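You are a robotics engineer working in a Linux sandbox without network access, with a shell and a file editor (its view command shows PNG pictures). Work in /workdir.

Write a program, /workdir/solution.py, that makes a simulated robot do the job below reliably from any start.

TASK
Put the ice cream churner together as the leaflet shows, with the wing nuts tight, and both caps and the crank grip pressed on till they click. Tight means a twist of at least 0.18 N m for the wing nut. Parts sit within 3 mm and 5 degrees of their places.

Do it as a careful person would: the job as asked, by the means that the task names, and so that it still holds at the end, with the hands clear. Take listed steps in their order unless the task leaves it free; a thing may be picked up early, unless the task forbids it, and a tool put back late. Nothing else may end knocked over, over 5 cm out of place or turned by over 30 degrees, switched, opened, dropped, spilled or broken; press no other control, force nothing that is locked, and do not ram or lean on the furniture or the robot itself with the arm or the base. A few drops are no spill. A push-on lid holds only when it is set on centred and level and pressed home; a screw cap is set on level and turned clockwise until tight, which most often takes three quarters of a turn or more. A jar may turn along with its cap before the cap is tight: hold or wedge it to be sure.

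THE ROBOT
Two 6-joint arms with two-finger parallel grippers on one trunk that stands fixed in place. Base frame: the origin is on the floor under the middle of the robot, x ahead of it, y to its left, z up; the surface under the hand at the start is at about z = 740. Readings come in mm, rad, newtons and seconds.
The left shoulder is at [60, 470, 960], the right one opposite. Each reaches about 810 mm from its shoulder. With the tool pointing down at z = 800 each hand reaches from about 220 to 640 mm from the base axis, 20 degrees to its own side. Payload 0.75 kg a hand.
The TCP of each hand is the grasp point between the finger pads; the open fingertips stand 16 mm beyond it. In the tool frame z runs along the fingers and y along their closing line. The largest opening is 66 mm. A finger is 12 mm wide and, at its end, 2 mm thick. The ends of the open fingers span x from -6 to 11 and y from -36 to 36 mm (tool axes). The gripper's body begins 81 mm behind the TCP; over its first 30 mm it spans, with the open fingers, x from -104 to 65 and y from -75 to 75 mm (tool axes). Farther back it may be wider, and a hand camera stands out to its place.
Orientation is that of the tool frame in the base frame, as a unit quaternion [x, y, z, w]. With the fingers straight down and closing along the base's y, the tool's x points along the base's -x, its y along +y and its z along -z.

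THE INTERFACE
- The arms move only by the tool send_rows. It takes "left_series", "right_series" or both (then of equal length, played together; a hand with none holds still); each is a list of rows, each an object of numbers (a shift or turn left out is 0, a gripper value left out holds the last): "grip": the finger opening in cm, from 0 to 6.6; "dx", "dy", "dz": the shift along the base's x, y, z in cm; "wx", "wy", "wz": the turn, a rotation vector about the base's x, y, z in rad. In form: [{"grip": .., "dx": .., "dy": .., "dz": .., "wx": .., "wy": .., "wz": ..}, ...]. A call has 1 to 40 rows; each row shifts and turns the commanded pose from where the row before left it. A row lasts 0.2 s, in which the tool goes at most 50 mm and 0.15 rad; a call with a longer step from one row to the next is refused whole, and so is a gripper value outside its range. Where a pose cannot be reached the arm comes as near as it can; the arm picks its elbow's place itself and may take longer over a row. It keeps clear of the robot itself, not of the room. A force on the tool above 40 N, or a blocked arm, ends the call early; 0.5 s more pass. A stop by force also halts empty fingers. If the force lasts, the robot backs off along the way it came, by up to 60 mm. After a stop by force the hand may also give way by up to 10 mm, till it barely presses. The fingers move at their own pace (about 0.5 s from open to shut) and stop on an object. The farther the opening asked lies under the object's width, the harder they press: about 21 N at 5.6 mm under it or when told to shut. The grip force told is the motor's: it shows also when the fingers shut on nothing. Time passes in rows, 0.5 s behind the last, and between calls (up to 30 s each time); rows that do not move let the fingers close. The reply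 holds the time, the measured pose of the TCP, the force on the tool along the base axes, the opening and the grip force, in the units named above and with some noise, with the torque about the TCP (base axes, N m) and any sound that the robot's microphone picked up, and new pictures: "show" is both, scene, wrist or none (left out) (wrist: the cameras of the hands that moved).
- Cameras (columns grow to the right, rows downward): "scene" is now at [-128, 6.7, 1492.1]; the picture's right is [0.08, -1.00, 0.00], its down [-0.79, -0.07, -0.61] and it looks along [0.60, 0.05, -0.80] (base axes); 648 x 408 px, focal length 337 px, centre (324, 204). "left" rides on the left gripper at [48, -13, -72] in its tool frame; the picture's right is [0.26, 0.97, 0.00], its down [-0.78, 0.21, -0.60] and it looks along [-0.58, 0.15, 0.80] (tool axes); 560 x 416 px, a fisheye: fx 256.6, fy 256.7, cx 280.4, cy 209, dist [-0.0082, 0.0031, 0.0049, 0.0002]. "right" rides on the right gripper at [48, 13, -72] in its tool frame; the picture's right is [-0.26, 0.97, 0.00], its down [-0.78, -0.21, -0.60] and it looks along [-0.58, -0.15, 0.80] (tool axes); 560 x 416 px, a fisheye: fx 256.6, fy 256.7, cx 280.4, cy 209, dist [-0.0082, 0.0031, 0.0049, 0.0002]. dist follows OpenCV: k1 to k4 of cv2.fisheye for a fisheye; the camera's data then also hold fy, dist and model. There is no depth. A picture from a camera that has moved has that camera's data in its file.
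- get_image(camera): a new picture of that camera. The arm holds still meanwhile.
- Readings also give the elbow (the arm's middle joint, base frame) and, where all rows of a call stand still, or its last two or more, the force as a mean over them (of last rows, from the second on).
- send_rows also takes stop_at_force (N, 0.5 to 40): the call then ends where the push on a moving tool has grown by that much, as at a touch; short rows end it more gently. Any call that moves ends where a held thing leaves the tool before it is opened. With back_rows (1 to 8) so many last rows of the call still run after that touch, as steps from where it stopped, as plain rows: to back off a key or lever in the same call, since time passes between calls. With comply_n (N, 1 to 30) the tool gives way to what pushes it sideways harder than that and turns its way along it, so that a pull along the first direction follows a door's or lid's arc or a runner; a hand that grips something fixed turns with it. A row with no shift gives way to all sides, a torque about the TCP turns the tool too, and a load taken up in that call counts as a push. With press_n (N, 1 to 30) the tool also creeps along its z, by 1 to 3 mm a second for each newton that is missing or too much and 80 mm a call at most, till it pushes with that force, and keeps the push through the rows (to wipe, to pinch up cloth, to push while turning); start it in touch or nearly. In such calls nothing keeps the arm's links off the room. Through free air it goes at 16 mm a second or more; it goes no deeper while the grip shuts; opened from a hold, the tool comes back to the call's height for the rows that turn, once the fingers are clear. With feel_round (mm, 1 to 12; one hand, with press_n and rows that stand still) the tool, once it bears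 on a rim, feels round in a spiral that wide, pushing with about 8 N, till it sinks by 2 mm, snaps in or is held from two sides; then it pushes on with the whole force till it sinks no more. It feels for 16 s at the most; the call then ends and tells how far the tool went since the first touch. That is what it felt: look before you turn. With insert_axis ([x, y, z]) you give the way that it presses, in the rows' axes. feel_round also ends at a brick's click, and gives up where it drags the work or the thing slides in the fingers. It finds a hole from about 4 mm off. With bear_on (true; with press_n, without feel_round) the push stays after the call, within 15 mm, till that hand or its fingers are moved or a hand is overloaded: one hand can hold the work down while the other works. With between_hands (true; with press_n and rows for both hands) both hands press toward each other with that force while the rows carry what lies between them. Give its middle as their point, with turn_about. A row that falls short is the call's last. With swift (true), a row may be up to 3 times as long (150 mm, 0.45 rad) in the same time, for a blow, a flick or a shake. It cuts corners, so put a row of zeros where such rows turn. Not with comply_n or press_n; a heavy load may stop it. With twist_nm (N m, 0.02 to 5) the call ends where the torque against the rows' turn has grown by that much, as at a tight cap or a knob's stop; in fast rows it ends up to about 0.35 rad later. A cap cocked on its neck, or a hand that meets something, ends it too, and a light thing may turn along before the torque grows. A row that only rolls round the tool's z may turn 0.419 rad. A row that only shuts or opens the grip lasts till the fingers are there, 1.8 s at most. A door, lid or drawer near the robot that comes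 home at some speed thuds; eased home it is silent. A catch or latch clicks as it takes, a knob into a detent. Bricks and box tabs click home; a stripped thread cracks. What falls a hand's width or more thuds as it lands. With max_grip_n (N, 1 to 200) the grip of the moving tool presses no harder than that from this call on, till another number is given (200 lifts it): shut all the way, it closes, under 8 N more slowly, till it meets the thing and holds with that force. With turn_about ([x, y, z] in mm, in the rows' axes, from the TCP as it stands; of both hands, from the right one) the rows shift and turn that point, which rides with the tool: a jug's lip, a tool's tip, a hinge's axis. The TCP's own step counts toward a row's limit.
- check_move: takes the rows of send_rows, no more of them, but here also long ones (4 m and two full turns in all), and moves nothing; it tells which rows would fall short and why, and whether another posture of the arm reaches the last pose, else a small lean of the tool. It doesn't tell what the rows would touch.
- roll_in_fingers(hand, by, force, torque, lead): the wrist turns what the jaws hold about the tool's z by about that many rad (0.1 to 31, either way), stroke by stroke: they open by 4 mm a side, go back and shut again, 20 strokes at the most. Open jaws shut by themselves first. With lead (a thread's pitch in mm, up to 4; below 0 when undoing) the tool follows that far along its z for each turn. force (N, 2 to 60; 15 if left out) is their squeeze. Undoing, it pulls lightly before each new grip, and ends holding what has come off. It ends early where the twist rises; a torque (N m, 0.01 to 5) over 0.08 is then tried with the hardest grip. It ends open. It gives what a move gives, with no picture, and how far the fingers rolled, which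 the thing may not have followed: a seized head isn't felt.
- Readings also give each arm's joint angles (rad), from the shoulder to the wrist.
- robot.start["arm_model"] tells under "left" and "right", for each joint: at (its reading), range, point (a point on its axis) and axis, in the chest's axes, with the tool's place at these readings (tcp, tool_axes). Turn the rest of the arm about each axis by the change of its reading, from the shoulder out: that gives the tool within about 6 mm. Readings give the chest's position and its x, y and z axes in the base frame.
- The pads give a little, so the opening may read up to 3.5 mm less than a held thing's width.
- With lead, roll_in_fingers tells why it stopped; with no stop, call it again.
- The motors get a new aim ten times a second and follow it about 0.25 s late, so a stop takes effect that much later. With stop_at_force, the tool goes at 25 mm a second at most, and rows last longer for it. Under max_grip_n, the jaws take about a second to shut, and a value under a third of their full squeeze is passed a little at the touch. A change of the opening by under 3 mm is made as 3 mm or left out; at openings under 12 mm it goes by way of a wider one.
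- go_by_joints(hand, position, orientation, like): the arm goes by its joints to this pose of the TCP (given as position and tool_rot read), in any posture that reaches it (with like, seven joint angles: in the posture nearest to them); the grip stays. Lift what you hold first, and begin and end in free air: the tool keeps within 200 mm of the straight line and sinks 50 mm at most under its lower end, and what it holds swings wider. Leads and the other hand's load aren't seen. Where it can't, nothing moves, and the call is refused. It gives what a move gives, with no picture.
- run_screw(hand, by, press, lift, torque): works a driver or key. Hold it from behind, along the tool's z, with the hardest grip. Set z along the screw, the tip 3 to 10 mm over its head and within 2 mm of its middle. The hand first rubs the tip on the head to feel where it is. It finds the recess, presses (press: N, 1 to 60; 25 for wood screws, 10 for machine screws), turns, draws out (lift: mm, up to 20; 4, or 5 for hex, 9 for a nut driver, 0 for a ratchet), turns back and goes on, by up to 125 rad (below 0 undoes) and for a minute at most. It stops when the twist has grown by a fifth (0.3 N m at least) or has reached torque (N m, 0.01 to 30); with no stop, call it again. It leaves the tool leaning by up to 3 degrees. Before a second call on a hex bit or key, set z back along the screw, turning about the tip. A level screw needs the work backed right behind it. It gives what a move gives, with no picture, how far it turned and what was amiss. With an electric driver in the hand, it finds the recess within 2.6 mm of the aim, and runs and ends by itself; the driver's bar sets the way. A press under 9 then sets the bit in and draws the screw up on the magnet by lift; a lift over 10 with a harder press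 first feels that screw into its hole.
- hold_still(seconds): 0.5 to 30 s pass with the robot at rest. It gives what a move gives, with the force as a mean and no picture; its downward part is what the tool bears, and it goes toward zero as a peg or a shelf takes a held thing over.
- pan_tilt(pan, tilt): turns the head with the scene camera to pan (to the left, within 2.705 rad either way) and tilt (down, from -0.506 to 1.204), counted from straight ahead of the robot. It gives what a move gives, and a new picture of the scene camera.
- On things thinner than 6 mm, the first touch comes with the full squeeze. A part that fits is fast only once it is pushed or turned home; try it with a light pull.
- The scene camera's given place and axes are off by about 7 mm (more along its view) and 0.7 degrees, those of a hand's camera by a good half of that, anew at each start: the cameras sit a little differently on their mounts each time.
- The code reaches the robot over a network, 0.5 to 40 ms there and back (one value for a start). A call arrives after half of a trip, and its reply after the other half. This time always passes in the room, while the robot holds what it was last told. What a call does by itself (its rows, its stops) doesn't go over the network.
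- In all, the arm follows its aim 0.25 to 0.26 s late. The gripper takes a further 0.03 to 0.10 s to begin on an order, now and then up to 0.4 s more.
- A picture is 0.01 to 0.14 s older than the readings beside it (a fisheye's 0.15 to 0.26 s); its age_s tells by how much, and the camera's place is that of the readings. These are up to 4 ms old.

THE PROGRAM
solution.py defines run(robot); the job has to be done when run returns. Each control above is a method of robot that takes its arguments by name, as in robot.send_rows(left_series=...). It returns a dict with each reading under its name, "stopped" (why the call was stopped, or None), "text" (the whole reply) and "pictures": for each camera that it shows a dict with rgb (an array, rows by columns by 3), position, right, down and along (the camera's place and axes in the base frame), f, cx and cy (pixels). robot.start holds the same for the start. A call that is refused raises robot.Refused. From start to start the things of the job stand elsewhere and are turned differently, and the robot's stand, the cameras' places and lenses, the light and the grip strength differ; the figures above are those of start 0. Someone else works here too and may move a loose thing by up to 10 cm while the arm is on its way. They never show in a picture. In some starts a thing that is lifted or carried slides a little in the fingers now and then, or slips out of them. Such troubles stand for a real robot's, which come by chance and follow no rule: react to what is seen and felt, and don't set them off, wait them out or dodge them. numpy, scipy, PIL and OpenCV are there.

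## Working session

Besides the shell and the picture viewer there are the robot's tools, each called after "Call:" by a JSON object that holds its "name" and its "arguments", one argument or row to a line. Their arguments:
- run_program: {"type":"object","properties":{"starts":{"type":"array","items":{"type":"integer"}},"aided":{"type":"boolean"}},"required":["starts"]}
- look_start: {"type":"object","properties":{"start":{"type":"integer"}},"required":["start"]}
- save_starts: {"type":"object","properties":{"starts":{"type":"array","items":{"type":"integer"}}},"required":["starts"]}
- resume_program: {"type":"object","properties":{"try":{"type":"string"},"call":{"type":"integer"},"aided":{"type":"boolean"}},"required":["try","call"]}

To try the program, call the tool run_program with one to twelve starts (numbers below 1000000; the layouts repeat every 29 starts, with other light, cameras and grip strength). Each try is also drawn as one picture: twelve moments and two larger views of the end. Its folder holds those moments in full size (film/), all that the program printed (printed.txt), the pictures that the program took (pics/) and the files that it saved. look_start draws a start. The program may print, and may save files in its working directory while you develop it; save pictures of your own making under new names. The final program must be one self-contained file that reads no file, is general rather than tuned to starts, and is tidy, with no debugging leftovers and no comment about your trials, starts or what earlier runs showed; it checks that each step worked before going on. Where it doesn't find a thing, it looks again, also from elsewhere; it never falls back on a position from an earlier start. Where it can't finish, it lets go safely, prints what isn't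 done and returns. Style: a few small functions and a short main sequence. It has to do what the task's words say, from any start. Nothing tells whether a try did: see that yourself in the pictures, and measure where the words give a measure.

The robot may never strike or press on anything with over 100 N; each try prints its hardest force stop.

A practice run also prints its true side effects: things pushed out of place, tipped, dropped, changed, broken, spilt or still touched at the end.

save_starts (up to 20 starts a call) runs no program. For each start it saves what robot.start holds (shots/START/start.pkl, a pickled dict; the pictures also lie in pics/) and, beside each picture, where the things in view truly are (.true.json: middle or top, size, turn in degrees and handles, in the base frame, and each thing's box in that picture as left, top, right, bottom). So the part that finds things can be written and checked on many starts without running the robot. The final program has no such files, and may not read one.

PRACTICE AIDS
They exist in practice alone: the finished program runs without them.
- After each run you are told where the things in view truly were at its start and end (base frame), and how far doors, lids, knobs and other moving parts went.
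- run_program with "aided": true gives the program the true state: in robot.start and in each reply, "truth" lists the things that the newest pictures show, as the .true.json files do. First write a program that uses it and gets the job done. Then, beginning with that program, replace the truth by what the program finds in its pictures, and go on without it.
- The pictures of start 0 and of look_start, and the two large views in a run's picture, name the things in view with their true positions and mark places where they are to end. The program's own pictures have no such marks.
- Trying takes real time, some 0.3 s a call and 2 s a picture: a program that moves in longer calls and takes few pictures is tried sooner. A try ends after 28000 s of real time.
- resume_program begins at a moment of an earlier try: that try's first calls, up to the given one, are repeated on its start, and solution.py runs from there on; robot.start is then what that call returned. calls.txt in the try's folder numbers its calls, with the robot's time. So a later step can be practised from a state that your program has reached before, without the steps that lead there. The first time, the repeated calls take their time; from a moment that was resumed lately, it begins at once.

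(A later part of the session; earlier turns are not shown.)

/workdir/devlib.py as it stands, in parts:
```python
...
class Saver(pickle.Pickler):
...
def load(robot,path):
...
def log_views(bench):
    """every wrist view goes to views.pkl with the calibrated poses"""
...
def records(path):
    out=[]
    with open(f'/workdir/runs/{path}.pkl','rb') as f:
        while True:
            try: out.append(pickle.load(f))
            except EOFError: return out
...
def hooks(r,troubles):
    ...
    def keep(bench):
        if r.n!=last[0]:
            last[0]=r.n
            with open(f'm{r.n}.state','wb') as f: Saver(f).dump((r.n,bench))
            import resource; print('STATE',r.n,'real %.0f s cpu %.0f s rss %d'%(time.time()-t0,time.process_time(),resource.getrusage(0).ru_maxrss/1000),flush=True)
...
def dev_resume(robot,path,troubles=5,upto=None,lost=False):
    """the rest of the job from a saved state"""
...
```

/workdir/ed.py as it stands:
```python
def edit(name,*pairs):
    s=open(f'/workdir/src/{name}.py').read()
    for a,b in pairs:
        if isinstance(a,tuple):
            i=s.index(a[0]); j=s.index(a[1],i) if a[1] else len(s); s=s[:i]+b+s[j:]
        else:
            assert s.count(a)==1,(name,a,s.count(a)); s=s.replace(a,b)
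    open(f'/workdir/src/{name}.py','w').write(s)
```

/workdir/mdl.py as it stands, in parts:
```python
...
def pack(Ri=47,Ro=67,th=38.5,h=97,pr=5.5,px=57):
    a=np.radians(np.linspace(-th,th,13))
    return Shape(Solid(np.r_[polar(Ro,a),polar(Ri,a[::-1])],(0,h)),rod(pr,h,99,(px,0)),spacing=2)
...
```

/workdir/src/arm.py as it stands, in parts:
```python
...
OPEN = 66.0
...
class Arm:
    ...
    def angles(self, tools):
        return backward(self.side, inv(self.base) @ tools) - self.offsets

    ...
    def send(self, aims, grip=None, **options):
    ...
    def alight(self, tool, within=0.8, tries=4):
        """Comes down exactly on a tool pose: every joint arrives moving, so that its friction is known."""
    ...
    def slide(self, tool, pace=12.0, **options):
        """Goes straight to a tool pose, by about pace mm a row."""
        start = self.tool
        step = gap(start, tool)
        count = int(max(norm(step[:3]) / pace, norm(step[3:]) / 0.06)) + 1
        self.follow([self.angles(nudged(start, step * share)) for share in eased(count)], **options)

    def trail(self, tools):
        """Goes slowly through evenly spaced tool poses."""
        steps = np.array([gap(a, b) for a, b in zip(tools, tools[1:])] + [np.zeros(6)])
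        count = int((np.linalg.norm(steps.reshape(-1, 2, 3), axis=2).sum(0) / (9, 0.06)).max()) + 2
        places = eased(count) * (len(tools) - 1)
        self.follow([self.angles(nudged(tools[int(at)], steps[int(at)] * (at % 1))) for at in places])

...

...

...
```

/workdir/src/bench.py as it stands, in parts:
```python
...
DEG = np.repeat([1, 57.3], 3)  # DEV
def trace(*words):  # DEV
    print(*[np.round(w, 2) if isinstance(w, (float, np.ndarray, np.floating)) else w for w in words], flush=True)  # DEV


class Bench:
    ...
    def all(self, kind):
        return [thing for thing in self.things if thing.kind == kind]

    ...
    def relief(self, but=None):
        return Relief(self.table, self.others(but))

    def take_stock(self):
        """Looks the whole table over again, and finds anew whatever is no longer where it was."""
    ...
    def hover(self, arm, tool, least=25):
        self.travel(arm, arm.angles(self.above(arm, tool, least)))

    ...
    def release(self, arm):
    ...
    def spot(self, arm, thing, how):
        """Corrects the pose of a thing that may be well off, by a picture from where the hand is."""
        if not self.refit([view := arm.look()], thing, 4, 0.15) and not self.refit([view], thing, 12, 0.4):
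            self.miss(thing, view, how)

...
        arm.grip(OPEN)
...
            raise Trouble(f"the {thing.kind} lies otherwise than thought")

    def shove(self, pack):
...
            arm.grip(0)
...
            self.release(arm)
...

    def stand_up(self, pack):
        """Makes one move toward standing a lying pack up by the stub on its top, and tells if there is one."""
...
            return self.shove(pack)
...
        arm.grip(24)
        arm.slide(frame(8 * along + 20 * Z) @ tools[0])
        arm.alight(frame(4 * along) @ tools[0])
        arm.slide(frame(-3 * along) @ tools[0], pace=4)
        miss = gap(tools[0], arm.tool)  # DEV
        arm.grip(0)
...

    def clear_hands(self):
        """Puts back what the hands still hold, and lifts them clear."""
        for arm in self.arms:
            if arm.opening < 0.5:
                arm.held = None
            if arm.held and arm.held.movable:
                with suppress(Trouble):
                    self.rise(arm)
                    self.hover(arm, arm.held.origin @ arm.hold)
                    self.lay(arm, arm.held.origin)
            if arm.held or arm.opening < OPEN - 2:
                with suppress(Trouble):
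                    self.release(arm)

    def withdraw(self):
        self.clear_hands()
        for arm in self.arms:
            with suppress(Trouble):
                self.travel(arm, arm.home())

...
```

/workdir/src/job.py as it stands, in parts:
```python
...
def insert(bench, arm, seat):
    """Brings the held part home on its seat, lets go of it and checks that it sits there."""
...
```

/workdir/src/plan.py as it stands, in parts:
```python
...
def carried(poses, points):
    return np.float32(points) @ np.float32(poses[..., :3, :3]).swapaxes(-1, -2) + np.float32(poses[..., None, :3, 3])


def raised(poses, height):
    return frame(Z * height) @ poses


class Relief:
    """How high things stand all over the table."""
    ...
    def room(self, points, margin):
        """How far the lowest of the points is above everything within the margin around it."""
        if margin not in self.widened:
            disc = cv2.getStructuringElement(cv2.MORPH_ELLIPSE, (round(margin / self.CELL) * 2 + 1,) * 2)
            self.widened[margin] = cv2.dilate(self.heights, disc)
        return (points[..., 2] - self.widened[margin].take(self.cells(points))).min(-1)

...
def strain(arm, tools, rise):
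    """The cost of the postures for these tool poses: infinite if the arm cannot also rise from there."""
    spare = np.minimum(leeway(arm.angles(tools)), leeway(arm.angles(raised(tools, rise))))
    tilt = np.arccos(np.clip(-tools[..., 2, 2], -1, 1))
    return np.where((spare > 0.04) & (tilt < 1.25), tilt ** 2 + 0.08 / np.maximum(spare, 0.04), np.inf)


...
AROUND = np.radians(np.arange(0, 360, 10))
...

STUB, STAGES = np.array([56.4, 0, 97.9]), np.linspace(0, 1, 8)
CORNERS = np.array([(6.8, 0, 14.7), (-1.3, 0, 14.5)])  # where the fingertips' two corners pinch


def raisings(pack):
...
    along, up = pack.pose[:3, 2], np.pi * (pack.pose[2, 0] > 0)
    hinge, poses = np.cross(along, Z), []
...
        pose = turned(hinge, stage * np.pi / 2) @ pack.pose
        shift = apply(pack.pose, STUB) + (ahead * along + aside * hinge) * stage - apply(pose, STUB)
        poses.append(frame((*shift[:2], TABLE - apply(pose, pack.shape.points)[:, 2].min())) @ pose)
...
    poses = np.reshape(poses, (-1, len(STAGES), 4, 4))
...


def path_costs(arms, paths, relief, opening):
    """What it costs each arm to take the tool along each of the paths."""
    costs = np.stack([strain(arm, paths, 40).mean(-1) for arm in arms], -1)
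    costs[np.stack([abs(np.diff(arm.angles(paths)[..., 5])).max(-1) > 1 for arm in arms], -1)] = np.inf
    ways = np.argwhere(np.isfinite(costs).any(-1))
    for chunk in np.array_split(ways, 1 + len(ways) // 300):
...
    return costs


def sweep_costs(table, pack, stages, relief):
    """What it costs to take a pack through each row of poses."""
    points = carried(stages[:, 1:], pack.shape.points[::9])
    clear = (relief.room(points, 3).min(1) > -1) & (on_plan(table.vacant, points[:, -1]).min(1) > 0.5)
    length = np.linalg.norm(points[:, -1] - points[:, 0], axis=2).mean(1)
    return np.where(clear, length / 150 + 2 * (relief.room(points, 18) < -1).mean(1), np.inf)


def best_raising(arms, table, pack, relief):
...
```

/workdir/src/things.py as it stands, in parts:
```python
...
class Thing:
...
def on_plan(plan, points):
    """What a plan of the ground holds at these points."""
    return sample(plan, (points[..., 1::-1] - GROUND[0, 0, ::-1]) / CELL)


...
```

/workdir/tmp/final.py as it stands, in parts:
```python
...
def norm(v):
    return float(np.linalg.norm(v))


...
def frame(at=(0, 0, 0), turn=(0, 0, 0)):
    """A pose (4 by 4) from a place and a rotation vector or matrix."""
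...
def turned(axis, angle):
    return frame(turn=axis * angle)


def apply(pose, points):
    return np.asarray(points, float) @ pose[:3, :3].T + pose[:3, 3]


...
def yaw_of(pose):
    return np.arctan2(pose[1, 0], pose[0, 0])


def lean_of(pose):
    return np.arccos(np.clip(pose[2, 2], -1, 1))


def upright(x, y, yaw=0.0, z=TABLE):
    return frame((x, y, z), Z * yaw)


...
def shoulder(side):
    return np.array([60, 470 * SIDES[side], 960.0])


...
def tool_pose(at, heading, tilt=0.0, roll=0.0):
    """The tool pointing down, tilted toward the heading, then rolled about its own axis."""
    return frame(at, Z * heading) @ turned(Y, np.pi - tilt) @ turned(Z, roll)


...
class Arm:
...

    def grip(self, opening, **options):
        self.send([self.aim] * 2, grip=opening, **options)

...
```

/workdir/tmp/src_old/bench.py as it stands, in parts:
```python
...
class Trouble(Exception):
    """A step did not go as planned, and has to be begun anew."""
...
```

```bash
cd /workdir; export OMP_NUM_THREADS=1 OPENBLAS_NUM_THREADS=1; cat ed.py; cat r1.py; cat > tmp/e1.py <<'EOF'
import sys; sys.path.insert(0,'/workdir')
s=open('src/plan.py').read()
head=s[:s.index('STUB, STAGES = ')]
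tail='''STUB, STAGES = np.array([56.4, 0, 97.9]), np.linspace(0, 1, 8)
CORNERS = np.array([(6.8, 0, 14.7), (-1.3, 0, 14.5)])  # where the fingertips' two corners pinch


def raisings(pack):
    """The ways to raise a lying pack by the stub on its top: its poses and the tool's, stage by stage, and fees."""
    along, up = pack.pose[:3, 2], np.pi * (pack.pose[2, 0] > 0)
    hinge, poses = np.cross(along, Z), []
    for ahead, aside, stage in product((-70, -30, 20, 80, 140), (0, -50, 50), STAGES):
        pose = turned(hinge, stage * np.pi / 2) @ pack.pose
        shift = apply(pack.pose, STUB) + (ahead * along + aside * hinge) * stage - apply(pose, STUB)
        poses.append(frame((*shift[:2], TABLE - apply(pose, pack.shape.points)[:, 2].min())) @ pose)
    styles = np.array(list(product((0, -0.3, 0.3, -0.6, 0.6), (0.85, 1.1, 1.35), (0.05, 0.3, 0.8), (0, 1))))
    holds = [[frame(STUB, Z * (up + sway)) @ turned(Y, np.pi - lean) @ frame(turn=Z * np.pi * flip)
              @ frame(-CORNERS[int(flip)]) for lean in np.linspace(first - 0.15 * flip, last, len(STAGES))]
             for sway, first, last, flip in styles]
    poses = np.reshape(poses, (-1, len(STAGES), 4, 4))
    return poses, poses[:, None] @ np.array(holds), 2 * abs(styles[:, 0]) + 0.7 * (styles[:, 1] > 1.2)


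def path_costs(arms, paths, relief, opening):
    """What it costs each arm to take the tool along each of the paths."""
    costs = np.stack([strain(arm, paths, 40).mean(-1) for arm in arms], -1)
    costs[np.stack([abs(np.diff(arm.angles(paths)[..., 5])).max(-1) > 1 for arm in arms], -1)] = np.inf
    ways = np.argwhere(np.isfinite(costs).any(-1))
    for chunk in np.array_split(ways, 1 + len(ways) // 300):
        crowding = relief.crowding(paths[tuple(chunk.T)].reshape(-1, 4, 4), opening)
        costs[tuple(chunk.T)] += crowding.reshape(len(chunk), len(STAGES)).mean(1)[:, None]
    return costs


def sweep_costs(table, pack, stages, relief):
    """What it costs to take a pack through each row of poses."""
    points = carried(stages[:, 1:], pack.shape.points[::9])
    clear = (relief.room(points, 3).min(1) > -1) & (on_plan(table.vacant, points[:, -1]).min(1) > 0.5)
    length = np.linalg.norm(points[:, -1] - points[:, 0], axis=2).mean(1)
    return np.where(clear, length / 150 + 2 * (relief.room(points, 18) < -1).mean(1), np.inf)


def best_raising(arms, table, pack, relief):
    """The cost of the best way to raise a lying pack, the arm for it and the index of the way."""
    poses, tools, fees = raisings(pack)
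    costs = path_costs(arms, tools, relief, 24) + (sweep_costs(table, pack, poses, relief)[:, None] + fees)[..., None]
    *way, arm = np.unravel_index(costs.argmin(), costs.shape)
    return costs.min(), arms[arm], tuple(way)


def shoves(pack):
    """The ways to push a lying pack round by a corner: its poses and the tool's, stage by stage."""
    middle, along, poses, paths = np.r_[pack.middle[:2], TABLE + 9], pack.pose[:3, 2] * (1, 1, 0), [], []
    tools = np.array([tool_pose(0 * Z, heading, tilt, roll) @ frame(-PINCH)
                      for heading in AROUND[::3] for tilt in (0, 0.3, 0.6, 0.9) for roll in (0, np.pi)])
    for end, side, angle in product((1, -1), (1, -1), (0.5, 1.0)):
        hub, corner = middle - end * 40 * along, middle + end * 34 * along + side * 47 * np.cross(Z, along)
        moves = np.array([frame(hub, Z * -end * side * angle * stage) @ frame(-hub) for stage in STAGES])
        tips = [corner + side * 16 * np.cross(Z, along)] + [apply(move, corner) for move in moves[1:]]
        poses.append(moves @ pack.pose)
        paths.append(np.array([frame(tip) for tip in tips]) @ tools[:, None])
    return np.array(poses), np.array(paths)


def best_shove(arms, table, pack, relief):
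    """The cost of the best push toward where a lying pack can be raised, the arm for it and the index of the way."""
    def onward(pose):
        far = min(norm(apply(pose, Z * 200)[:2] - shoulder(arm.side)[:2]) for arm in arms)
        return min(best_raising(arms, table, Thing("pack", pose), relief)[0], 10 + far / 30)

    poses, paths = shoves(pack)
    costs = path_costs(arms, paths, relief, 0) + sweep_costs(table, pack, poses, relief)[:, None, None]
    costs += np.array([onward(pose) for pose in poses[:, -1]])[:, None, None]
    costs += Relief(table, [pack]).crowding(paths[:, :, 0].reshape(-1, 4, 4), 0).reshape(len(paths), -1, 1)
    *way, arm = np.unravel_index(costs.argmin(), costs.shape)
    return costs.min(), arms[arm], tuple(way)
'''
open('src/plan.py','w').write(head.replace("def trace(*words): print(*words)  # DEV\n","")+tail)
s=open('src/bench.py').read()
a=s.index('    def shove(self, pack):'); b=s.index('    def clear_hands(self):')
new='''    def approach(self, arm, thing, tool):
        """Goes above a tool pose, and makes sure from there that the thing still lies about where it was."""
        arm.grip(OPEN)
        self.hover(arm, tool, 35)
        expected = thing.middle
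        self.spot(arm, thing, "is not where it was")
        if norm(thing.middle - expected) > 8:
            raise Trouble(f"the {thing.kind} lies otherwise than thought")

    def shove(self, pack):
        """Pushes a lying pack round with the shut fingertips, and tells if there is a way to."""
        cost, arm, way = best_shove(self.arms, self.table, pack, self.relief(pack))
        trace("shove", cost, way, arm.side)
        if cost < np.inf:
            self.approach(arm, pack, shoves(pack)[1][way][0])
            poses, paths = shoves(pack)
            arm.grip(0)
            arm.slide(paths[way][0])
            arm.trail(paths[way])
            trace("  shoved", gap(paths[way][-1], arm.tool) * DEG, arm.reply[arm.side + "_wrist_force"])
            pack.pose = poses[way[0], -1]
            arm.slide(paths[way][-2])
            self.release(arm)
            self.spot(arm, pack, "did not turn as it was pushed")
        return cost < np.inf

    def stand_up(self, pack):
        """Makes one move toward standing a lying pack up by the stub on its top, and tells if there is one."""
        cost, arm, way = best_raising(self.arms, self.table, pack, self.relief(pack))
        trace("raising", cost, way, arm.side)
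        if cost == np.inf:
            return self.shove(pack)
        self.approach(arm, pack, raisings(pack)[1][way][0])
        poses, paths, _ = raisings(pack)
        tools, along = paths[way], pack.pose[:3, 2]
        arm.grip(24)
        arm.slide(frame(8 * along + 20 * Z) @ tools[0])
        arm.alight(frame(4 * along) @ tools[0])
        arm.slide(frame(-3 * along) @ tools[0], pace=4)
        miss = gap(tools[0], arm.tool)  # DEV
        arm.grip(0)
        trace("  stub", self.robot.n, arm.opening, miss[:3] @ pack.pose[:3, :3], arm.reply[arm.side + "_grip_force"])
        if not 6 < arm.opening < 13:
            raise Trouble("the fingers missed the pack's stub")
        arm.trail([*tools[:-1], raised(tools[-1], 6)])
        trace("  raised", self.robot.n, arm.opening, gap(tools[-1], arm.tool) * DEG)
        for force in (18, 13):  # in an eased grip it swings down till it hangs plumb
            arm.grip(0, force)
        arm.slide(raised(tools[-1], -2))
        pack.pose = upright(*poses[way[0], -1, :2, 3], yaw_of(poses[way[0], -1]))
        self.release(arm)
        self.spot(arm, pack, "did not stand up")
        return True

'''
open('src/bench.py','w').write(s[:a]+new+s[b:])
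from ed import edit
edit('arm',('''    def grip(self, opening, **options):
        self.send([self.aim] * 2, grip=opening, **options)''','''    def grip(self, opening, force=200):
        self.send([self.aim] * 2, grip=opening, max_grip_n=force)'''))
EOF
python3 tmp/e1.py; grep -n "\.grip(" src/*.py | grep -v "grip(OPEN)\|grip(0)" 
```

```text
def edit(name,*pairs):
    s=open(f'/workdir/src/{name}.py').read()
    for a,b in pairs:
        if isinstance(a,tuple):
            i=s.index(a[0]); j=s.index(a[1],i) if a[1] else len(s); s=s[:i]+b+s[j:]
        else:
            assert s.count(a)==1,(name,a,s.count(a)); s=s.replace(a,b)
    open(f'/workdir/src/{name}.py','w').write(s)
from devlib import *
from job import *
import time,resource
for st in ('043_start5/m106','043_start10/m105'):
    _,bench=load(None,st)
    for pack in bench.all('pack'):
        if lean_of(pack.pose)>0.7:
            t=time.time(); print(pack.middle,pack.pose[:3,2]); a,w=best_raising(bench.arms,bench.table,pack,bench.relief(pack))
            a,tools=best_shove(bench.arms,bench.table,pack,bench.relief(pack))
            if a:
                p=Thing('pack',tools[-1]@inv(tools[0])@pack.pose); best_raising(bench.arms,bench.table,p,bench.relief(pack))
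            print('  time %.1f rss %d'%(time.time()-t,resource.getrusage(0).ru_maxrss/1000))
src/bench.py:194:        arm.grip(opening)
src/bench.py:202:            arm.grip(opening)
src/bench.py:218:        arm.grip(arm.opening + 11)
src/bench.py:279:        arm.grip(24)
src/bench.py:291:            arm.grip(0, force)
src/job.py:190:    arm.grip(25)
src/job.py:205:    arm.grip(48)
src/job.py:217:    arm.grip(48)
```

```bash
cd /workdir; export OMP_NUM_THREADS=1 OPENBLAS_NUM_THREADS=1; cat > r1.py <<'EOF'
from devlib import *
from job import *
import time,resource
for st in ('043_start5/m106','043_start10/m105','044_start5/m261'):
    _,bench=load(None,st)
    for pack in bench.all('pack'):
        if lean_of(pack.pose)>0.7:
            t=time.time(); c,a,w=best_raising(bench.arms,bench.table,pack,bench.relief(pack)); print(pack.middle,pack.pose[:3,2],pack.pose[2,0],'raise',c,w,a.side)
            c,a,w=best_shove(bench.arms,bench.table,pack,bench.relief(pack)); print('   shove',c,w,a.side)
            print('  time %.1f rss %d'%(time.time()-t,resource.getrusage(0).ru_maxrss/1000))
EOF
python3 r1.py
```

```text
[442.87 306.08 755.75] [-0.62  0.78  0.  ] -1.0 raise inf (np.int64(0), np.int64(0)) left
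   shove 3.694708427993441 (np.int64(5), np.int64(33)) left
  time 2.6 rss 173
[571.44 516.2  755.75] [1.   0.01 0.  ] 1.0 raise inf (np.int64(0), np.int64(0)) left
   shove 1.835674201489995 (np.int64(7), np.int64(74)) left
  time 1.1 rss 173
[300.29 600.16 755.75] [-0.85  0.53  0.  ] 1.0 raise inf (np.int64(0), np.int64(0)) left
   shove 1.0240163404022284 (np.int64(1), np.int64(51)) left
  time 2.2 rss 173
[574.46 149.21 755.75] [0.13 0.99 0.  ] -1.0 raise 1.0361613441670232 (np.int64(6), np.int64(7)) left
   shove inf (np.int64(0), np.int64(0)) left
  time 1.2 rss 173
[698.98 263.28 755.75] [ 0.49 -0.87  0.  ] 1.0 raise inf (np.int64(0), np.int64(0)) left
   shove 4.426773294365033 (np.int64(7), np.int64(92)) left
  time 0.8 rss 173
[319.37 392.4  755.75] [-0.81  0.58  0.  ] -0.9999999999999999 raise 1.958517272948162 (np.int64(0), np.int64(51)) left
   shove 0.9799214494346081 (np.int64(0), np.int64(43)) left
  time 1.9 rss 173
[423.69 262.81 755.27] [-0.94 -0.34 -0.01] -0.997998075583805 raise inf (np.int64(0), np.int64(0)) left
   shove inf (np.int64(0), np.int64(0)) left
  time 2.2 rss 174
[553.42 498.94 755.5 ] [ 0.97  0.26 -0.  ] 0.9999579479673566 raise 1.3516563166533633 (np.int64(0), np.int64(14)) left
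   shove 1.1927899575936483 (np.int64(3), np.int64(74)) left
  time 1.4 rss 174
[293.4  593.64 755.78] [-0.73  0.69  0.  ] 0.9998632264925366 raise 2.5914036477816227 (np.int64(0), np.int64(85)) left
   shove 1.3561507945926374 (np.int64(0), np.int64(51)) left
  time 2.2 rss 174
```

```bash
cd /workdir; cat > solution.py <<'EOF'
import sys; sys.path.insert(0,'/workdir')
from devlib import *
import job
from job import *
def run(robot):
    r,bench=load(robot,'043_start5/m106'); log_views(bench); hooks(r,10)
    for i in range(9):
        lying=[p for p in bench.all('pack') if lean_of(p.pose)>0.7]
        if not lying: break
        p=lying[i%len(lying)]
        try: print('stand up',r.n,p.middle,p.pose[:3,2],p.pose[2,0],bench.stand_up(p),flush=True)
        except Trouble as t:
            print('TROUBLE',t,r.n,flush=True); bench.clear_hands()
            if isinstance(t,Lost): bench.take_stock()
        job.keep(bench)
    bench.withdraw()
EOF
```

```text
(no output)
```

Call:
{"name": "resume_program", "arguments": {
  "try": "043_start5",
  "call": 106
}}

```text
start 5: the program ran to its end; ended at 422 s after 50 calls; force stops 0; side effects: none; picture: runs/047_start5/film.png
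truly, at the start (base frame, mm): churn tub middle [325.0, 117.0, 823.0], turned -166.0 degrees; cold pack middle [513.0, 512.0, 789.0], turned -180.0 degrees; cold pack middle [361.0, 560.0, 789.0], turned -32.0 degrees; cold pack middle [556.0, 394.0, 789.0], turned 128.0 degrees; cold pack middle [467.0, 275.0, 789.0], turned 129.0 degrees; churn can middle [395.0, 439.0, 797.0], turned 8.0 degrees; churn dasher middle [246.0, 289.0, 826.0], turned 177.0 degrees; churn lid middle [240.0, 470.0, 753.0], turned -116.0 degrees; churn bridge middle [472.0, -157.0, 773.0], turned -83.0 degrees; small gear middle [521.0, 47.0, 750.0], turned 56.0 degrees; large gear middle [345.0, -238.0, 754.0], turned -1.0 degrees; wing nut middle [265.0, -362.0, 746.0], turned 109.0 degrees; wing nut middle [290.0, -91.0, 746.0], turned 53.0 degrees; white shaft cap middle [411.0, -12.0, 748.0], turned -27.0 degrees; black axle cap middle [371.0, -340.0, 748.0], turned 75.0 degrees; wooden crank grip middle [304.0, -150.0, 749.0], turned -178.0 degrees
truly, at the end (base frame, mm): churn tub middle [325.0, 117.0, 823.0], turned -166.0 degrees; cold pack middle [599.0, 561.0, 756.0], turned 91.0 degrees; cold pack middle [360.0, 610.0, 756.0], turned -82.0 degrees; cold pack middle [556.0, 394.0, 789.0], turned 128.0 degrees; cold pack middle [463.0, 344.0, 756.0], turned 83.0 degrees; churn can middle [395.0, 439.0, 797.0], turned 8.0 degrees; churn dasher middle [246.0, 289.0, 826.0], turned 177.0 degrees; churn lid middle [240.0, 470.0, 753.0], turned -116.0 degrees; churn bridge middle [472.0, -157.0, 773.0], turned -83.0 degrees; small gear middle [521.0, 47.0, 750.0], turned 56.0 degrees; large gear middle [345.0, -238.0, 754.0], turned -1.0 degrees; wing nut middle [265.0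, -362.0, 746.0], turned 109.0 degrees; wing nut middle [290.0, -91.0, 746.0], turned 53.0 degrees; white shaft cap middle [411.0, -12.0, 748.0], turned -27.0 degrees; black axle cap middle [371.0, -340.0, 748.0], turned 75.0 degrees; wooden crank grip middle [304.0, -150.0, 749.0], turned -178.0 degrees
raising inf (np.int64(0), np.int64(0)) left
shove 3.69 (np.int64(5), np.int64(33)) left
  see 109 pack 0.77 [ 0.92 -0.04 -0.37 -0.07  0.09 -0.17]
  shoved [ 0.26 -3.6   3.92  0.07 -0.13 -0.05] [1.5, -0.9, 0.2]
  see 117 pack 0.72 [  1.53  -8.06  -0.79   3.43   0.34 -12.47]
stand up 106 [442.87 306.08 755.75] [-0.62  0.78  0.  ] -1.0 True
STATE 117 real 24 s cpu 4 s rss 177
raising inf (np.int64(0), np.int64(0)) left
shove 1.84 (np.int64(7), np.int64(74)) left
  see 120 pack 0.93 [ 1.47 -0.61 -0.84  0.23  0.03 -0.08]
  shoved [ 1.58 -2.53  3.04  0.51  0.07 -0.39] [-2.5, -0.7, 0.0]
  see 128 pack 0.69 [-4.93  7.47  0.02  0.31 -0.61 14.33]
stand up 117 [571.44 516.2  755.75] [1.   0.01 0.  ] 1.0 True
STATE 128 real 41 s cpu 6 s rss 177
raising inf (np.int64(0), np.int64(0)) left
shove 1.02 (np.int64(1), np.int64(51)) left
  see 131 pack 0.89 [ 0.7   0.89 -1.38 -0.23  0.26  0.06]
  shoved [ 2.33  0.28  2.24  0.24 -0.17 -0.36] [-0.1, -0.6, -0.5]
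  see 139 pack 0.6 [24.97 16.91  0.32  0.05 -5.04 11.34]
stand up 128 [300.29 600.16 755.75] [-0.85  0.53  0.  ] 1.0 True
STATE 139 real 62 s cpu 8 s rss 177
raising inf (np.int64(0), np.int64(0)) left
shove inf (np.int64(0), np.int64(0)) left
stand up 139 [460.34 347.17 755.  ] [-0.99  0.12  0.01] -0.9983173869244293 False
raising inf (np.int64(0), np.int64(0)) left
shove inf (np.int64(0), np.int64(0)) left
stand up 139 [595.08 564.2  755.03] [ 0.74 -0.68  0.  ] 0.9998773420670769 False
raising 0.5 (np.int64(0), np.int64(6)) left
  see 142 pack 0.88 [-1.53  0.63 -0.28 -1.03  4.88  0.5 ]
  stub 148 0.0 [ 0.31  0.92 -2.76] 25.1
TROUBLE the fingers missed the pack's stub 148
STATE 151 real 83 s cpu 12 s rss 183
raising inf (np.int64(0), np.int64(0)) left
shove inf (np.int64(0), np.int64(0)) left
stand up 151 [460.34 347.17 755.  ] [-0.99  0.12  0.01] -0.9983173869244293 False
raising inf (np.int64(0), np.int64(0)) left
shove inf (np.int64(0), np.int64(0)) left
stand up 151 [595.08 564.2  755.03] [ 0.74 -0.68  0.  ] 0.9998773420670769 False
raising 0.5 (np.int64(0), np.int64(6)) left
  see 154 pack 0.32 [ 2.69 -3.46  0.    0.2  -0.94 -4.82]
  see 154 pack 0.66 [  4.86 -21.82   0.09   0.05  -0.52  -4.82]
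TROUBLE the pack lies otherwise than thought 154
STATE 154 real 93 s cpu 16 s rss 183
```

```bash
cd /workdir; export OMP_NUM_THREADS=1 OPENBLAS_NUM_THREADS=1; PAD=40 python3 v.py 047_start5 pack 131 139 142 154 120 128 2>&1 | tail -5; cat > tmp/f3.py <<'EOF'
import sys; sys.path.insert(0,'/workdir')
from devlib import *
from job import *
_,b=load(None,'047_start5/m151'); arm=b.arms[0]
p=min(b.all('pack'),key=lambda t:norm(t.middle[:2]-(360,610))); print(p.pose,apply(p.pose,STUB))
for s in records('047_start5/sends'):
    if 139<s['n']<155: 
        T=arm.pose(s['q']); print(s['n'],s['t'],s['w'],apply(inv(p.pose),apply(T,CORNERS[0])),T[:3,2],T[:3,0],s['text'][-80:] if 'heard' in s['text'] else '')
EOF
python3 tmp/f3.py
```

```text
[[  0.     0.98  -0.21 358.29]
 [  0.01   0.21   0.98 588.04]
 [  1.    -0.01  -0.01 703.16]
 [  0.     0.     0.     1.  ]] [337.47 684.09 758.9 ]
140 387.5 [ 2.7   1.2  -0.8   0.06  0.04  0.06] [ 79.47 -65.59  75.82] [-0.29  0.01 -0.96] [-0.96 -0.01  0.29] 
141 393.7 [ 0.4   0.5  -0.6  -0.08 -0.04 -0.05] [97.53 -2.52 96.25] [ 0.16 -0.43 -0.89] [ 0.14 -0.88  0.46] 
142 394.4 [ 0.2  -0.1  -0.8  -0.02 -0.08 -0.1 ] [97.53 -2.39 96.34] [ 0.16 -0.43 -0.89] [ 0.14 -0.88  0.46] 
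143 395.8 [-0.1   0.3  -0.1  -0.06  0.09  0.01] [97.53 -2.27 96.41] [ 0.16 -0.43 -0.89] [ 0.14 -0.88  0.46] 
144 397.1 [ 1.    0.6  -0.9  -0.04  0.09 -0.01] [ 81.14   0.26 104.96] [ 0.09 -0.45 -0.89] [ 0.19 -0.87  0.46] 
145 399.3 [-0.5   0.8   0.9  -0.01 -0.08 -0.07] [ 60.35  -0.44 102.08] [ 0.09 -0.45 -0.89] [ 0.19 -0.87  0.46] 
146 401.4 [ 0.    1.2   1.9  -0.03 -0.03 -0.04] [ 58.9    0.4  101.33] [ 0.09 -0.45 -0.89] [ 0.19 -0.87  0.46] 
147 402.8 [ 2.9   1.4  -1.7  -0.05  0.02 -0.01] [58.83  1.01 95.14] [ 0.1  -0.45 -0.89] [ 0.2  -0.87  0.46] 
148 403.9 [-0.9  -0.9  -1.8   0.1  -0.08 -0.06] [59.    0.3  96.12] [ 0.1  -0.44 -0.89] [ 0.2  -0.87  0.45] 
149 405.1 [-0.6  -0.5  -0.4   0.1   0.02  0.  ] [59.59  0.19 94.69] [ 0.1  -0.45 -0.89] [ 0.2  -0.86  0.46] 
150 406.6 [-0.2   1.5  -2.2  -0.06  0.02 -0.06] [86.39 -0.59 94.99] [ 0.09 -0.45 -0.89] [ 0.2  -0.87  0.46] 
151 408.0 [-0.3  -0.2  -1.7   0.08 -0.02 -0.01] [86.61 -0.55 94.84] [ 0.09 -0.45 -0.89] [ 0.2  -0.86  0.46] 
152 412.5 [-0.2  -0.4  -2.2   0.08 -0.06 -0.01] [86.89 -0.2  94.97] [ 0.09 -0.45 -0.89] [ 0.2  -0.87  0.46] 
153 413.9 [ 2.3   2.2  -0.5  -0.01  0.07 -0.01] [93.8   1.6  97.02] [ 0.09 -0.45 -0.89] [ 0.19 -0.87  0.46] 
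154 414.7 [ 1.2   1.6  -1.   -0.02  0.04  0.03] [93.8   1.6  97.02] [ 0.09 -0.45 -0.89] [ 0.19 -0.87  0.46] 
```

View /workdir/tmp/a.png

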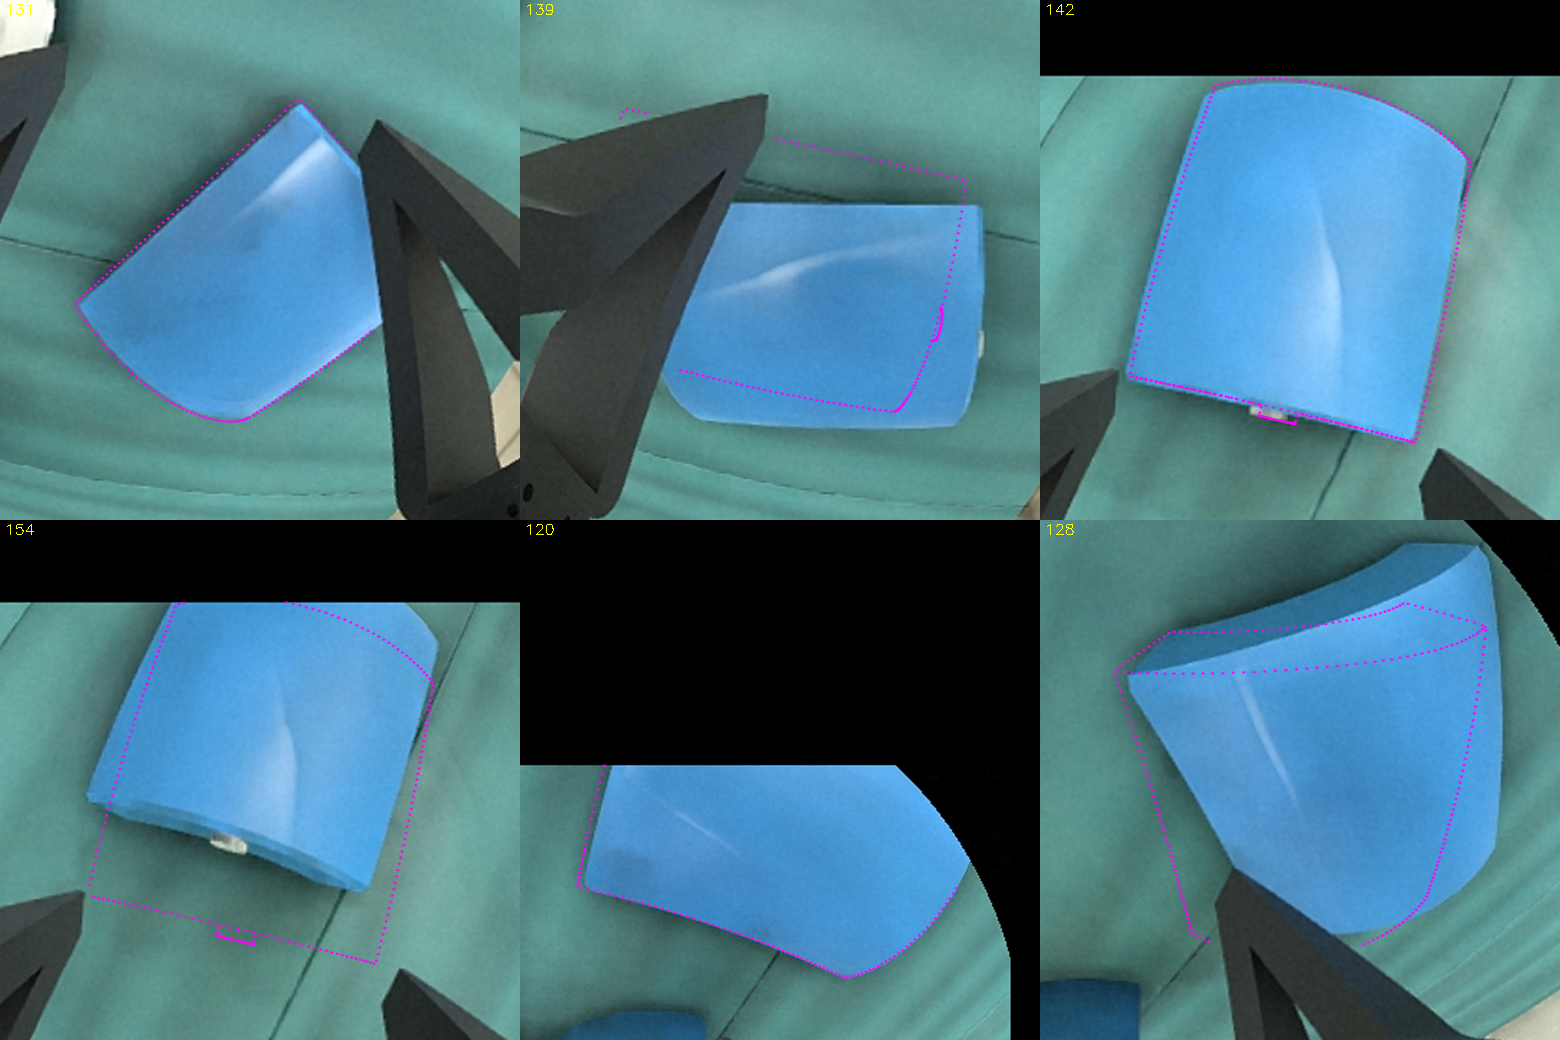

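```bash
cd /workdir; python3 - <<'EOF'
from ed import edit
edit('bench',('''        arm.alight(frame(4 * along) @ tools[0])
        arm.slide(frame(-3 * along) @ tools[0], pace=4)
''','''        arm.alight(frame(4 * along - DEEP[0] * Z) @ tools[0], 0.5, 5)
        arm.slide(frame(-3 * along - DEEP[0] * Z) @ tools[0], pace=4)
'''),("LIFT = np.array","DEEP = [1.5]\nLIFT = np.array"))
EOF
cat > solution.py <<'EOF'
import sys; sys.path.insert(0,'/workdir')
from devlib import *
import job, bench as B
from job import *
def run(robot):
    r,bench=load(robot,'047_start5/m139'); log_views(bench); hooks(r,10)
    B.DEEP[0]=1.5
    p=min(bench.all('pack'),key=lambda t:norm(t.middle[:2]-(360,610)))
    try: print('stand up',r.n,p.middle,p.pose[:3,2],p.pose[2,0],bench.stand_up(p),flush=True)
    except Trouble as t:
        print('TROUBLE',t,r.n,flush=True); bench.clear_hands()
EOF
```

```text
(no output)
```

Call:
{"name": "resume_program", "arguments": {
  "try": "047_start5",
  "call": 139
}}

```text
start 5: the program ran to its end; ended at 413 s after 17 calls; force stops 0; side effects: none; picture: runs/048_start5/film.png
truly, at the start (base frame, mm): churn tub middle [325.0, 117.0, 823.0], turned -166.0 degrees; cold pack middle [513.0, 512.0, 789.0], turned -180.0 degrees; cold pack middle [361.0, 560.0, 789.0], turned -32.0 degrees; cold pack middle [556.0, 394.0, 789.0], turned 128.0 degrees; cold pack middle [467.0, 275.0, 789.0], turned 129.0 degrees; churn can middle [395.0, 439.0, 797.0], turned 8.0 degrees; churn dasher middle [246.0, 289.0, 826.0], turned 177.0 degrees; churn lid middle [240.0, 470.0, 753.0], turned -116.0 degrees; churn bridge middle [472.0, -157.0, 773.0], turned -83.0 degrees; small gear middle [521.0, 47.0, 750.0], turned 56.0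 degrees; large gear middle [345.0, -238.0, 754.0], turned -1.0 degrees; wing nut middle [265.0, -362.0, 746.0], turned 109.0 degrees; wing nut middle [290.0, -91.0, 746.0], turned 53.0 degrees; white shaft cap middle [411.0, -12.0, 748.0], turned -27.0 degrees; black axle cap middle [371.0, -340.0, 748.0], turned 75.0 degrees; wooden crank grip middle [304.0, -150.0, 749.0], turned -178.0 degrees
truly, at the end (base frame, mm): churn tub middle [325.0, 117.0, 823.0], turned -166.0 degrees; cold pack middle [599.0, 561.0, 756.0], turned 91.0 degrees; cold pack middle [358.0, 600.0, 789.0], turned -85.0 degrees; cold pack middle [556.0, 394.0, 789.0], turned 128.0 degrees; cold pack middle [463.0, 344.0, 756.0], turned 83.0 degrees; churn can middle [395.0, 439.0, 797.0], turned 8.0 degrees; churn dasher middle [246.0, 289.0, 826.0], turned 177.0 degrees; churn lid middle [240.0, 470.0, 753.0], turned -116.0 degrees; churn bridge middle [472.0, -157.0, 773.0], turned -83.0 degrees; small gear middle [521.0, 47.0, 750.0], turned 56.0 degrees; large gear middle [345.0, -238.0, 754.0], turned -1.0 degrees; wing nut middle [265.0, -362.0, 746.0], turned 109.0 degrees; wing nut middle [290.0, -91.0, 746.0], turned 53.0 degrees; white shaft cap middle [411.0, -12.0, 748.0], turned -27.0 degrees; black axle cap middle [371.0, -340.0, 748.0], turned 75.0 degrees; wooden crank grip middle [304.0, -150.0, 749.0], turned -178.0 degrees
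raising 0.5 (np.int64(0), np.int64(6)) left
  see 142 pack 0.87 [-1.65  0.59 -0.37 -1.04  5.    0.57]
  stub 148 8.8 [-1.23  0.16 -2.93] 31.9
  raised 149 8.8 [-0.1  -0.35  4.7  -0.34 -0.08  0.18]
  see 156 pack 0.71 [ 10.39 -14.21  -0.3   -0.06   0.09  -8.22]
stand up 139 [345.47 635.34 754.17] [-0.21  0.98 -0.01] 0.9966455475826649 True
```

```bash
cd /workdir; python3 - <<'EOF'
from ed import edit
edit('bench',('''        arm.alight(frame(4 * along - DEEP[0] * Z) @ tools[0], 0.5, 5)
        arm.slide(frame(-3 * along - DEEP[0] * Z) @ tools[0], pace=4)
''','''        arm.alight(frame(4 * along - 1.5 * Z) @ tools[0], 0.5, 5)
        arm.slide(frame(-3 * along - 1.5 * Z) @ tools[0], pace=4)
'''),("DEEP = [1.5]\n",""))
EOF
cat > solution.py <<'EOF'
import sys; sys.path.insert(0,'/workdir')
from devlib import *
def run(robot): dev_resume(robot,'043_start10/m105',troubles=10,upto='pack')
EOF
```

```text
(no output)
```

Call:
{"name": "resume_program", "arguments": {
  "try": "043_start10",
  "call": 105
}}

```text
start 10: the program ran to its end; ended at 1829 s after 510 calls; force stops 0; side effects: none; picture: runs/049_start10/film.png
truly, at the start (base frame, mm): churn tub middle [437.0, -128.0, 823.0], turned -90.0 degrees; cold pack middle [372.0, 352.0, 789.0], turned 145.0 degrees; cold pack middle [689.0, 146.0, 789.0], turned 104.0 degrees; cold pack middle [667.0, 314.0, 789.0], turned 119.0 degrees; cold pack middle [564.0, 79.0, 789.0], turned 80.0 degrees; churn can middle [472.0, 188.0, 797.0], turned 167.0 degrees; churn dasher middle [430.0, 72.0, 826.0], turned 104.0 degrees; churn lid middle [275.0, 22.0, 753.0], turned 3.0 degrees; churn bridge middle [477.0, -554.0, 759.0], turned -3.0 degrees; small gear middle [300.0, -77.0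, 750.0], turned 30.0 degrees; large gear middle [295.0, -456.0, 754.0], turned -97.0 degrees; wing nut middle [319.0, -615.0, 746.0], turned 6.0 degrees; wing nut middle [295.0, -254.0, 746.0], turned 126.0 degrees; white shaft cap middle [451.0, -308.0, 748.0], turned 83.0 degrees; black axle cap middle [559.0, -268.0, 748.0], turned -156.0 degrees; wooden crank grip middle [329.0, -347.0, 749.0], turned 106.0 degrees
truly, at the end (base frame, mm): churn tub middle [326.0, -45.0, 823.0], turned -38.0 degrees; cold pack middle [321.0, 389.0, 756.0], turned 54.0 degrees; cold pack middle [321.0, 6.0, 801.0], turned 96.0 degrees; cold pack middle [741.0, 256.0, 756.0], turned 90.0 degrees; cold pack middle [573.0, 126.0, 756.0], turned 174.0 degrees; churn can middle [472.0, 188.0, 797.0], turned 167.0 degrees; churn dasher middle [430.0, 72.0, 826.0], turned 104.0 degrees; churn lid middle [490.0, 394.0, 753.0], turned 28.0 degrees; churn bridge middle [477.0, -554.0, 759.0], turned -3.0 degrees; small gear middle [336.0, 130.0, 750.0], turned 116.0 degrees; large gear middle [295.0, -456.0, 754.0], turned -97.0 degrees; wing nut middle [319.0, -615.0, 746.0], turned 6.0 degrees; wing nut middle [295.0, -254.0, 746.0], turned 126.0 degrees; white shaft cap middle [451.0, -308.0, 748.0], turned 83.0 degrees; black axle cap middle [559.0, -268.0, 748.0], turned -156.0 degrees; wooden crank grip middle [329.0, -347.0, 749.0], turned 106.0 degrees
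 0.58), ('pack', 0.6), ('pack', 0.63), ('pack', 0.59)]
STATE 467 real 904 s cpu 111 s rss 346
carry 467 pack left inf [743.3  261.65 754.76]
raising inf (np.int64(0), np.int64(0)) left
shove inf (np.int64(0), np.int64(0)) left
Trying again: there is no way to take the pack. @ 467
  churner 0.52 [-0.17 -0.28 -0.07  0.02  0.02 -0.06] 1
stock [('large gear', 0.59), ('lid', 0.67), ('bridge', 0.74), ('can', 0.49), ('dasher', 0.57), ('small gear', 0.65), ('rest', 0.69), ('grip', 0.67), ('white cap', 0.51), ('black cap', 0.65), ('nut', 0.66), ('nut', 0.53), ('pack', 0.59), ('pack', 0.6), ('pack', 0.64)]
STATE 504 real 1009 s cpu 122 s rss 346
carry 504 pack left inf [742.39 261.27 754.76]
raising inf (np.int64(0), np.int64(0)) left
shove inf (np.int64(0), np.int64(0)) left
Trying again: there is no way to take the pack. @ 504
  churner 0.52 [ 0.25 -0.13 -0.15  0.01  0.02 -0.01] 1
stock [('large gear', 0.61), ('lid', 0.64), ('bridge', 0.73), ('can', 0.52), ('dasher', 0.55), ('small gear', 0.63), ('rest', 0.68), ('grip', 0.7), ('white cap', 0.64), ('black cap', 0.67), ('nut', 0.66), ('nut', 0.53), ('pack', 0.57), ('pack', 0.66), ('pack', 0.64)]
STATE 541 real 1117 s cpu 134 s rss 346
carry 541 pack left inf [742.4  262.12 754.76]
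raising inf (np.int64(0), np.int64(0)) left
shove inf (np.int64(0), np.int64(0)) left
Trying again: there is no way to take the pack. @ 541
  churner 0.5 [-0.01  0.51  0.12  0.02 -0.    0.1 ] 1
stock [('large gear', 0.62), ('lid', 0.65), ('bridge', 0.75), ('can', 0.47), ('dasher', 0.53), ('small gear', 0.64), ('rest', 0.62), ('grip', 0.69), ('white cap', 0.49), ('black cap', 0.62), ('nut', 0.65), ('nut', 0.59), ('pack', 0.57), ('pack', 0.64), ('pack', 0.61)]
STATE 578 real 1227 s cpu 145 s rss 346
carry 578 pack left inf [742.69 261.6  754.76]
raising inf (np.int64(0), np.int64(0)) left
shove inf (np.int64(0), np.int64(0)) left
Trying again: there is no way to take the pack. @ 578
  churner 0.5 [ 0.03 -0.09  0.3   0.01 -0.02  0.01] 1
stock [('large gear', 0.64), ('lid', 0.67), ('bridge', 0.78), ('can', 0.47), ('dasher', 0.54), ('small gear', 0.63), ('rest', 0.71), ('grip', 0.66), ('white cap', 0.58), ('black cap', 0.59), ('nut', 0.6), ('nut', 0.52), ('pack', 0.56), ('pack', 0.61), ('pack', 0.64)]
STATE 615 real 1342 s cpu 158 s rss 346
carry 615 pack left inf [742.84 261.54 754.75]
raising inf (np.int64(0), np.int64(0)) left
shove inf (np.int64(0), np.int64(0)) left
Trying again: there is no way to take the pack. @ 615
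GAVE UP (dev limit)
```

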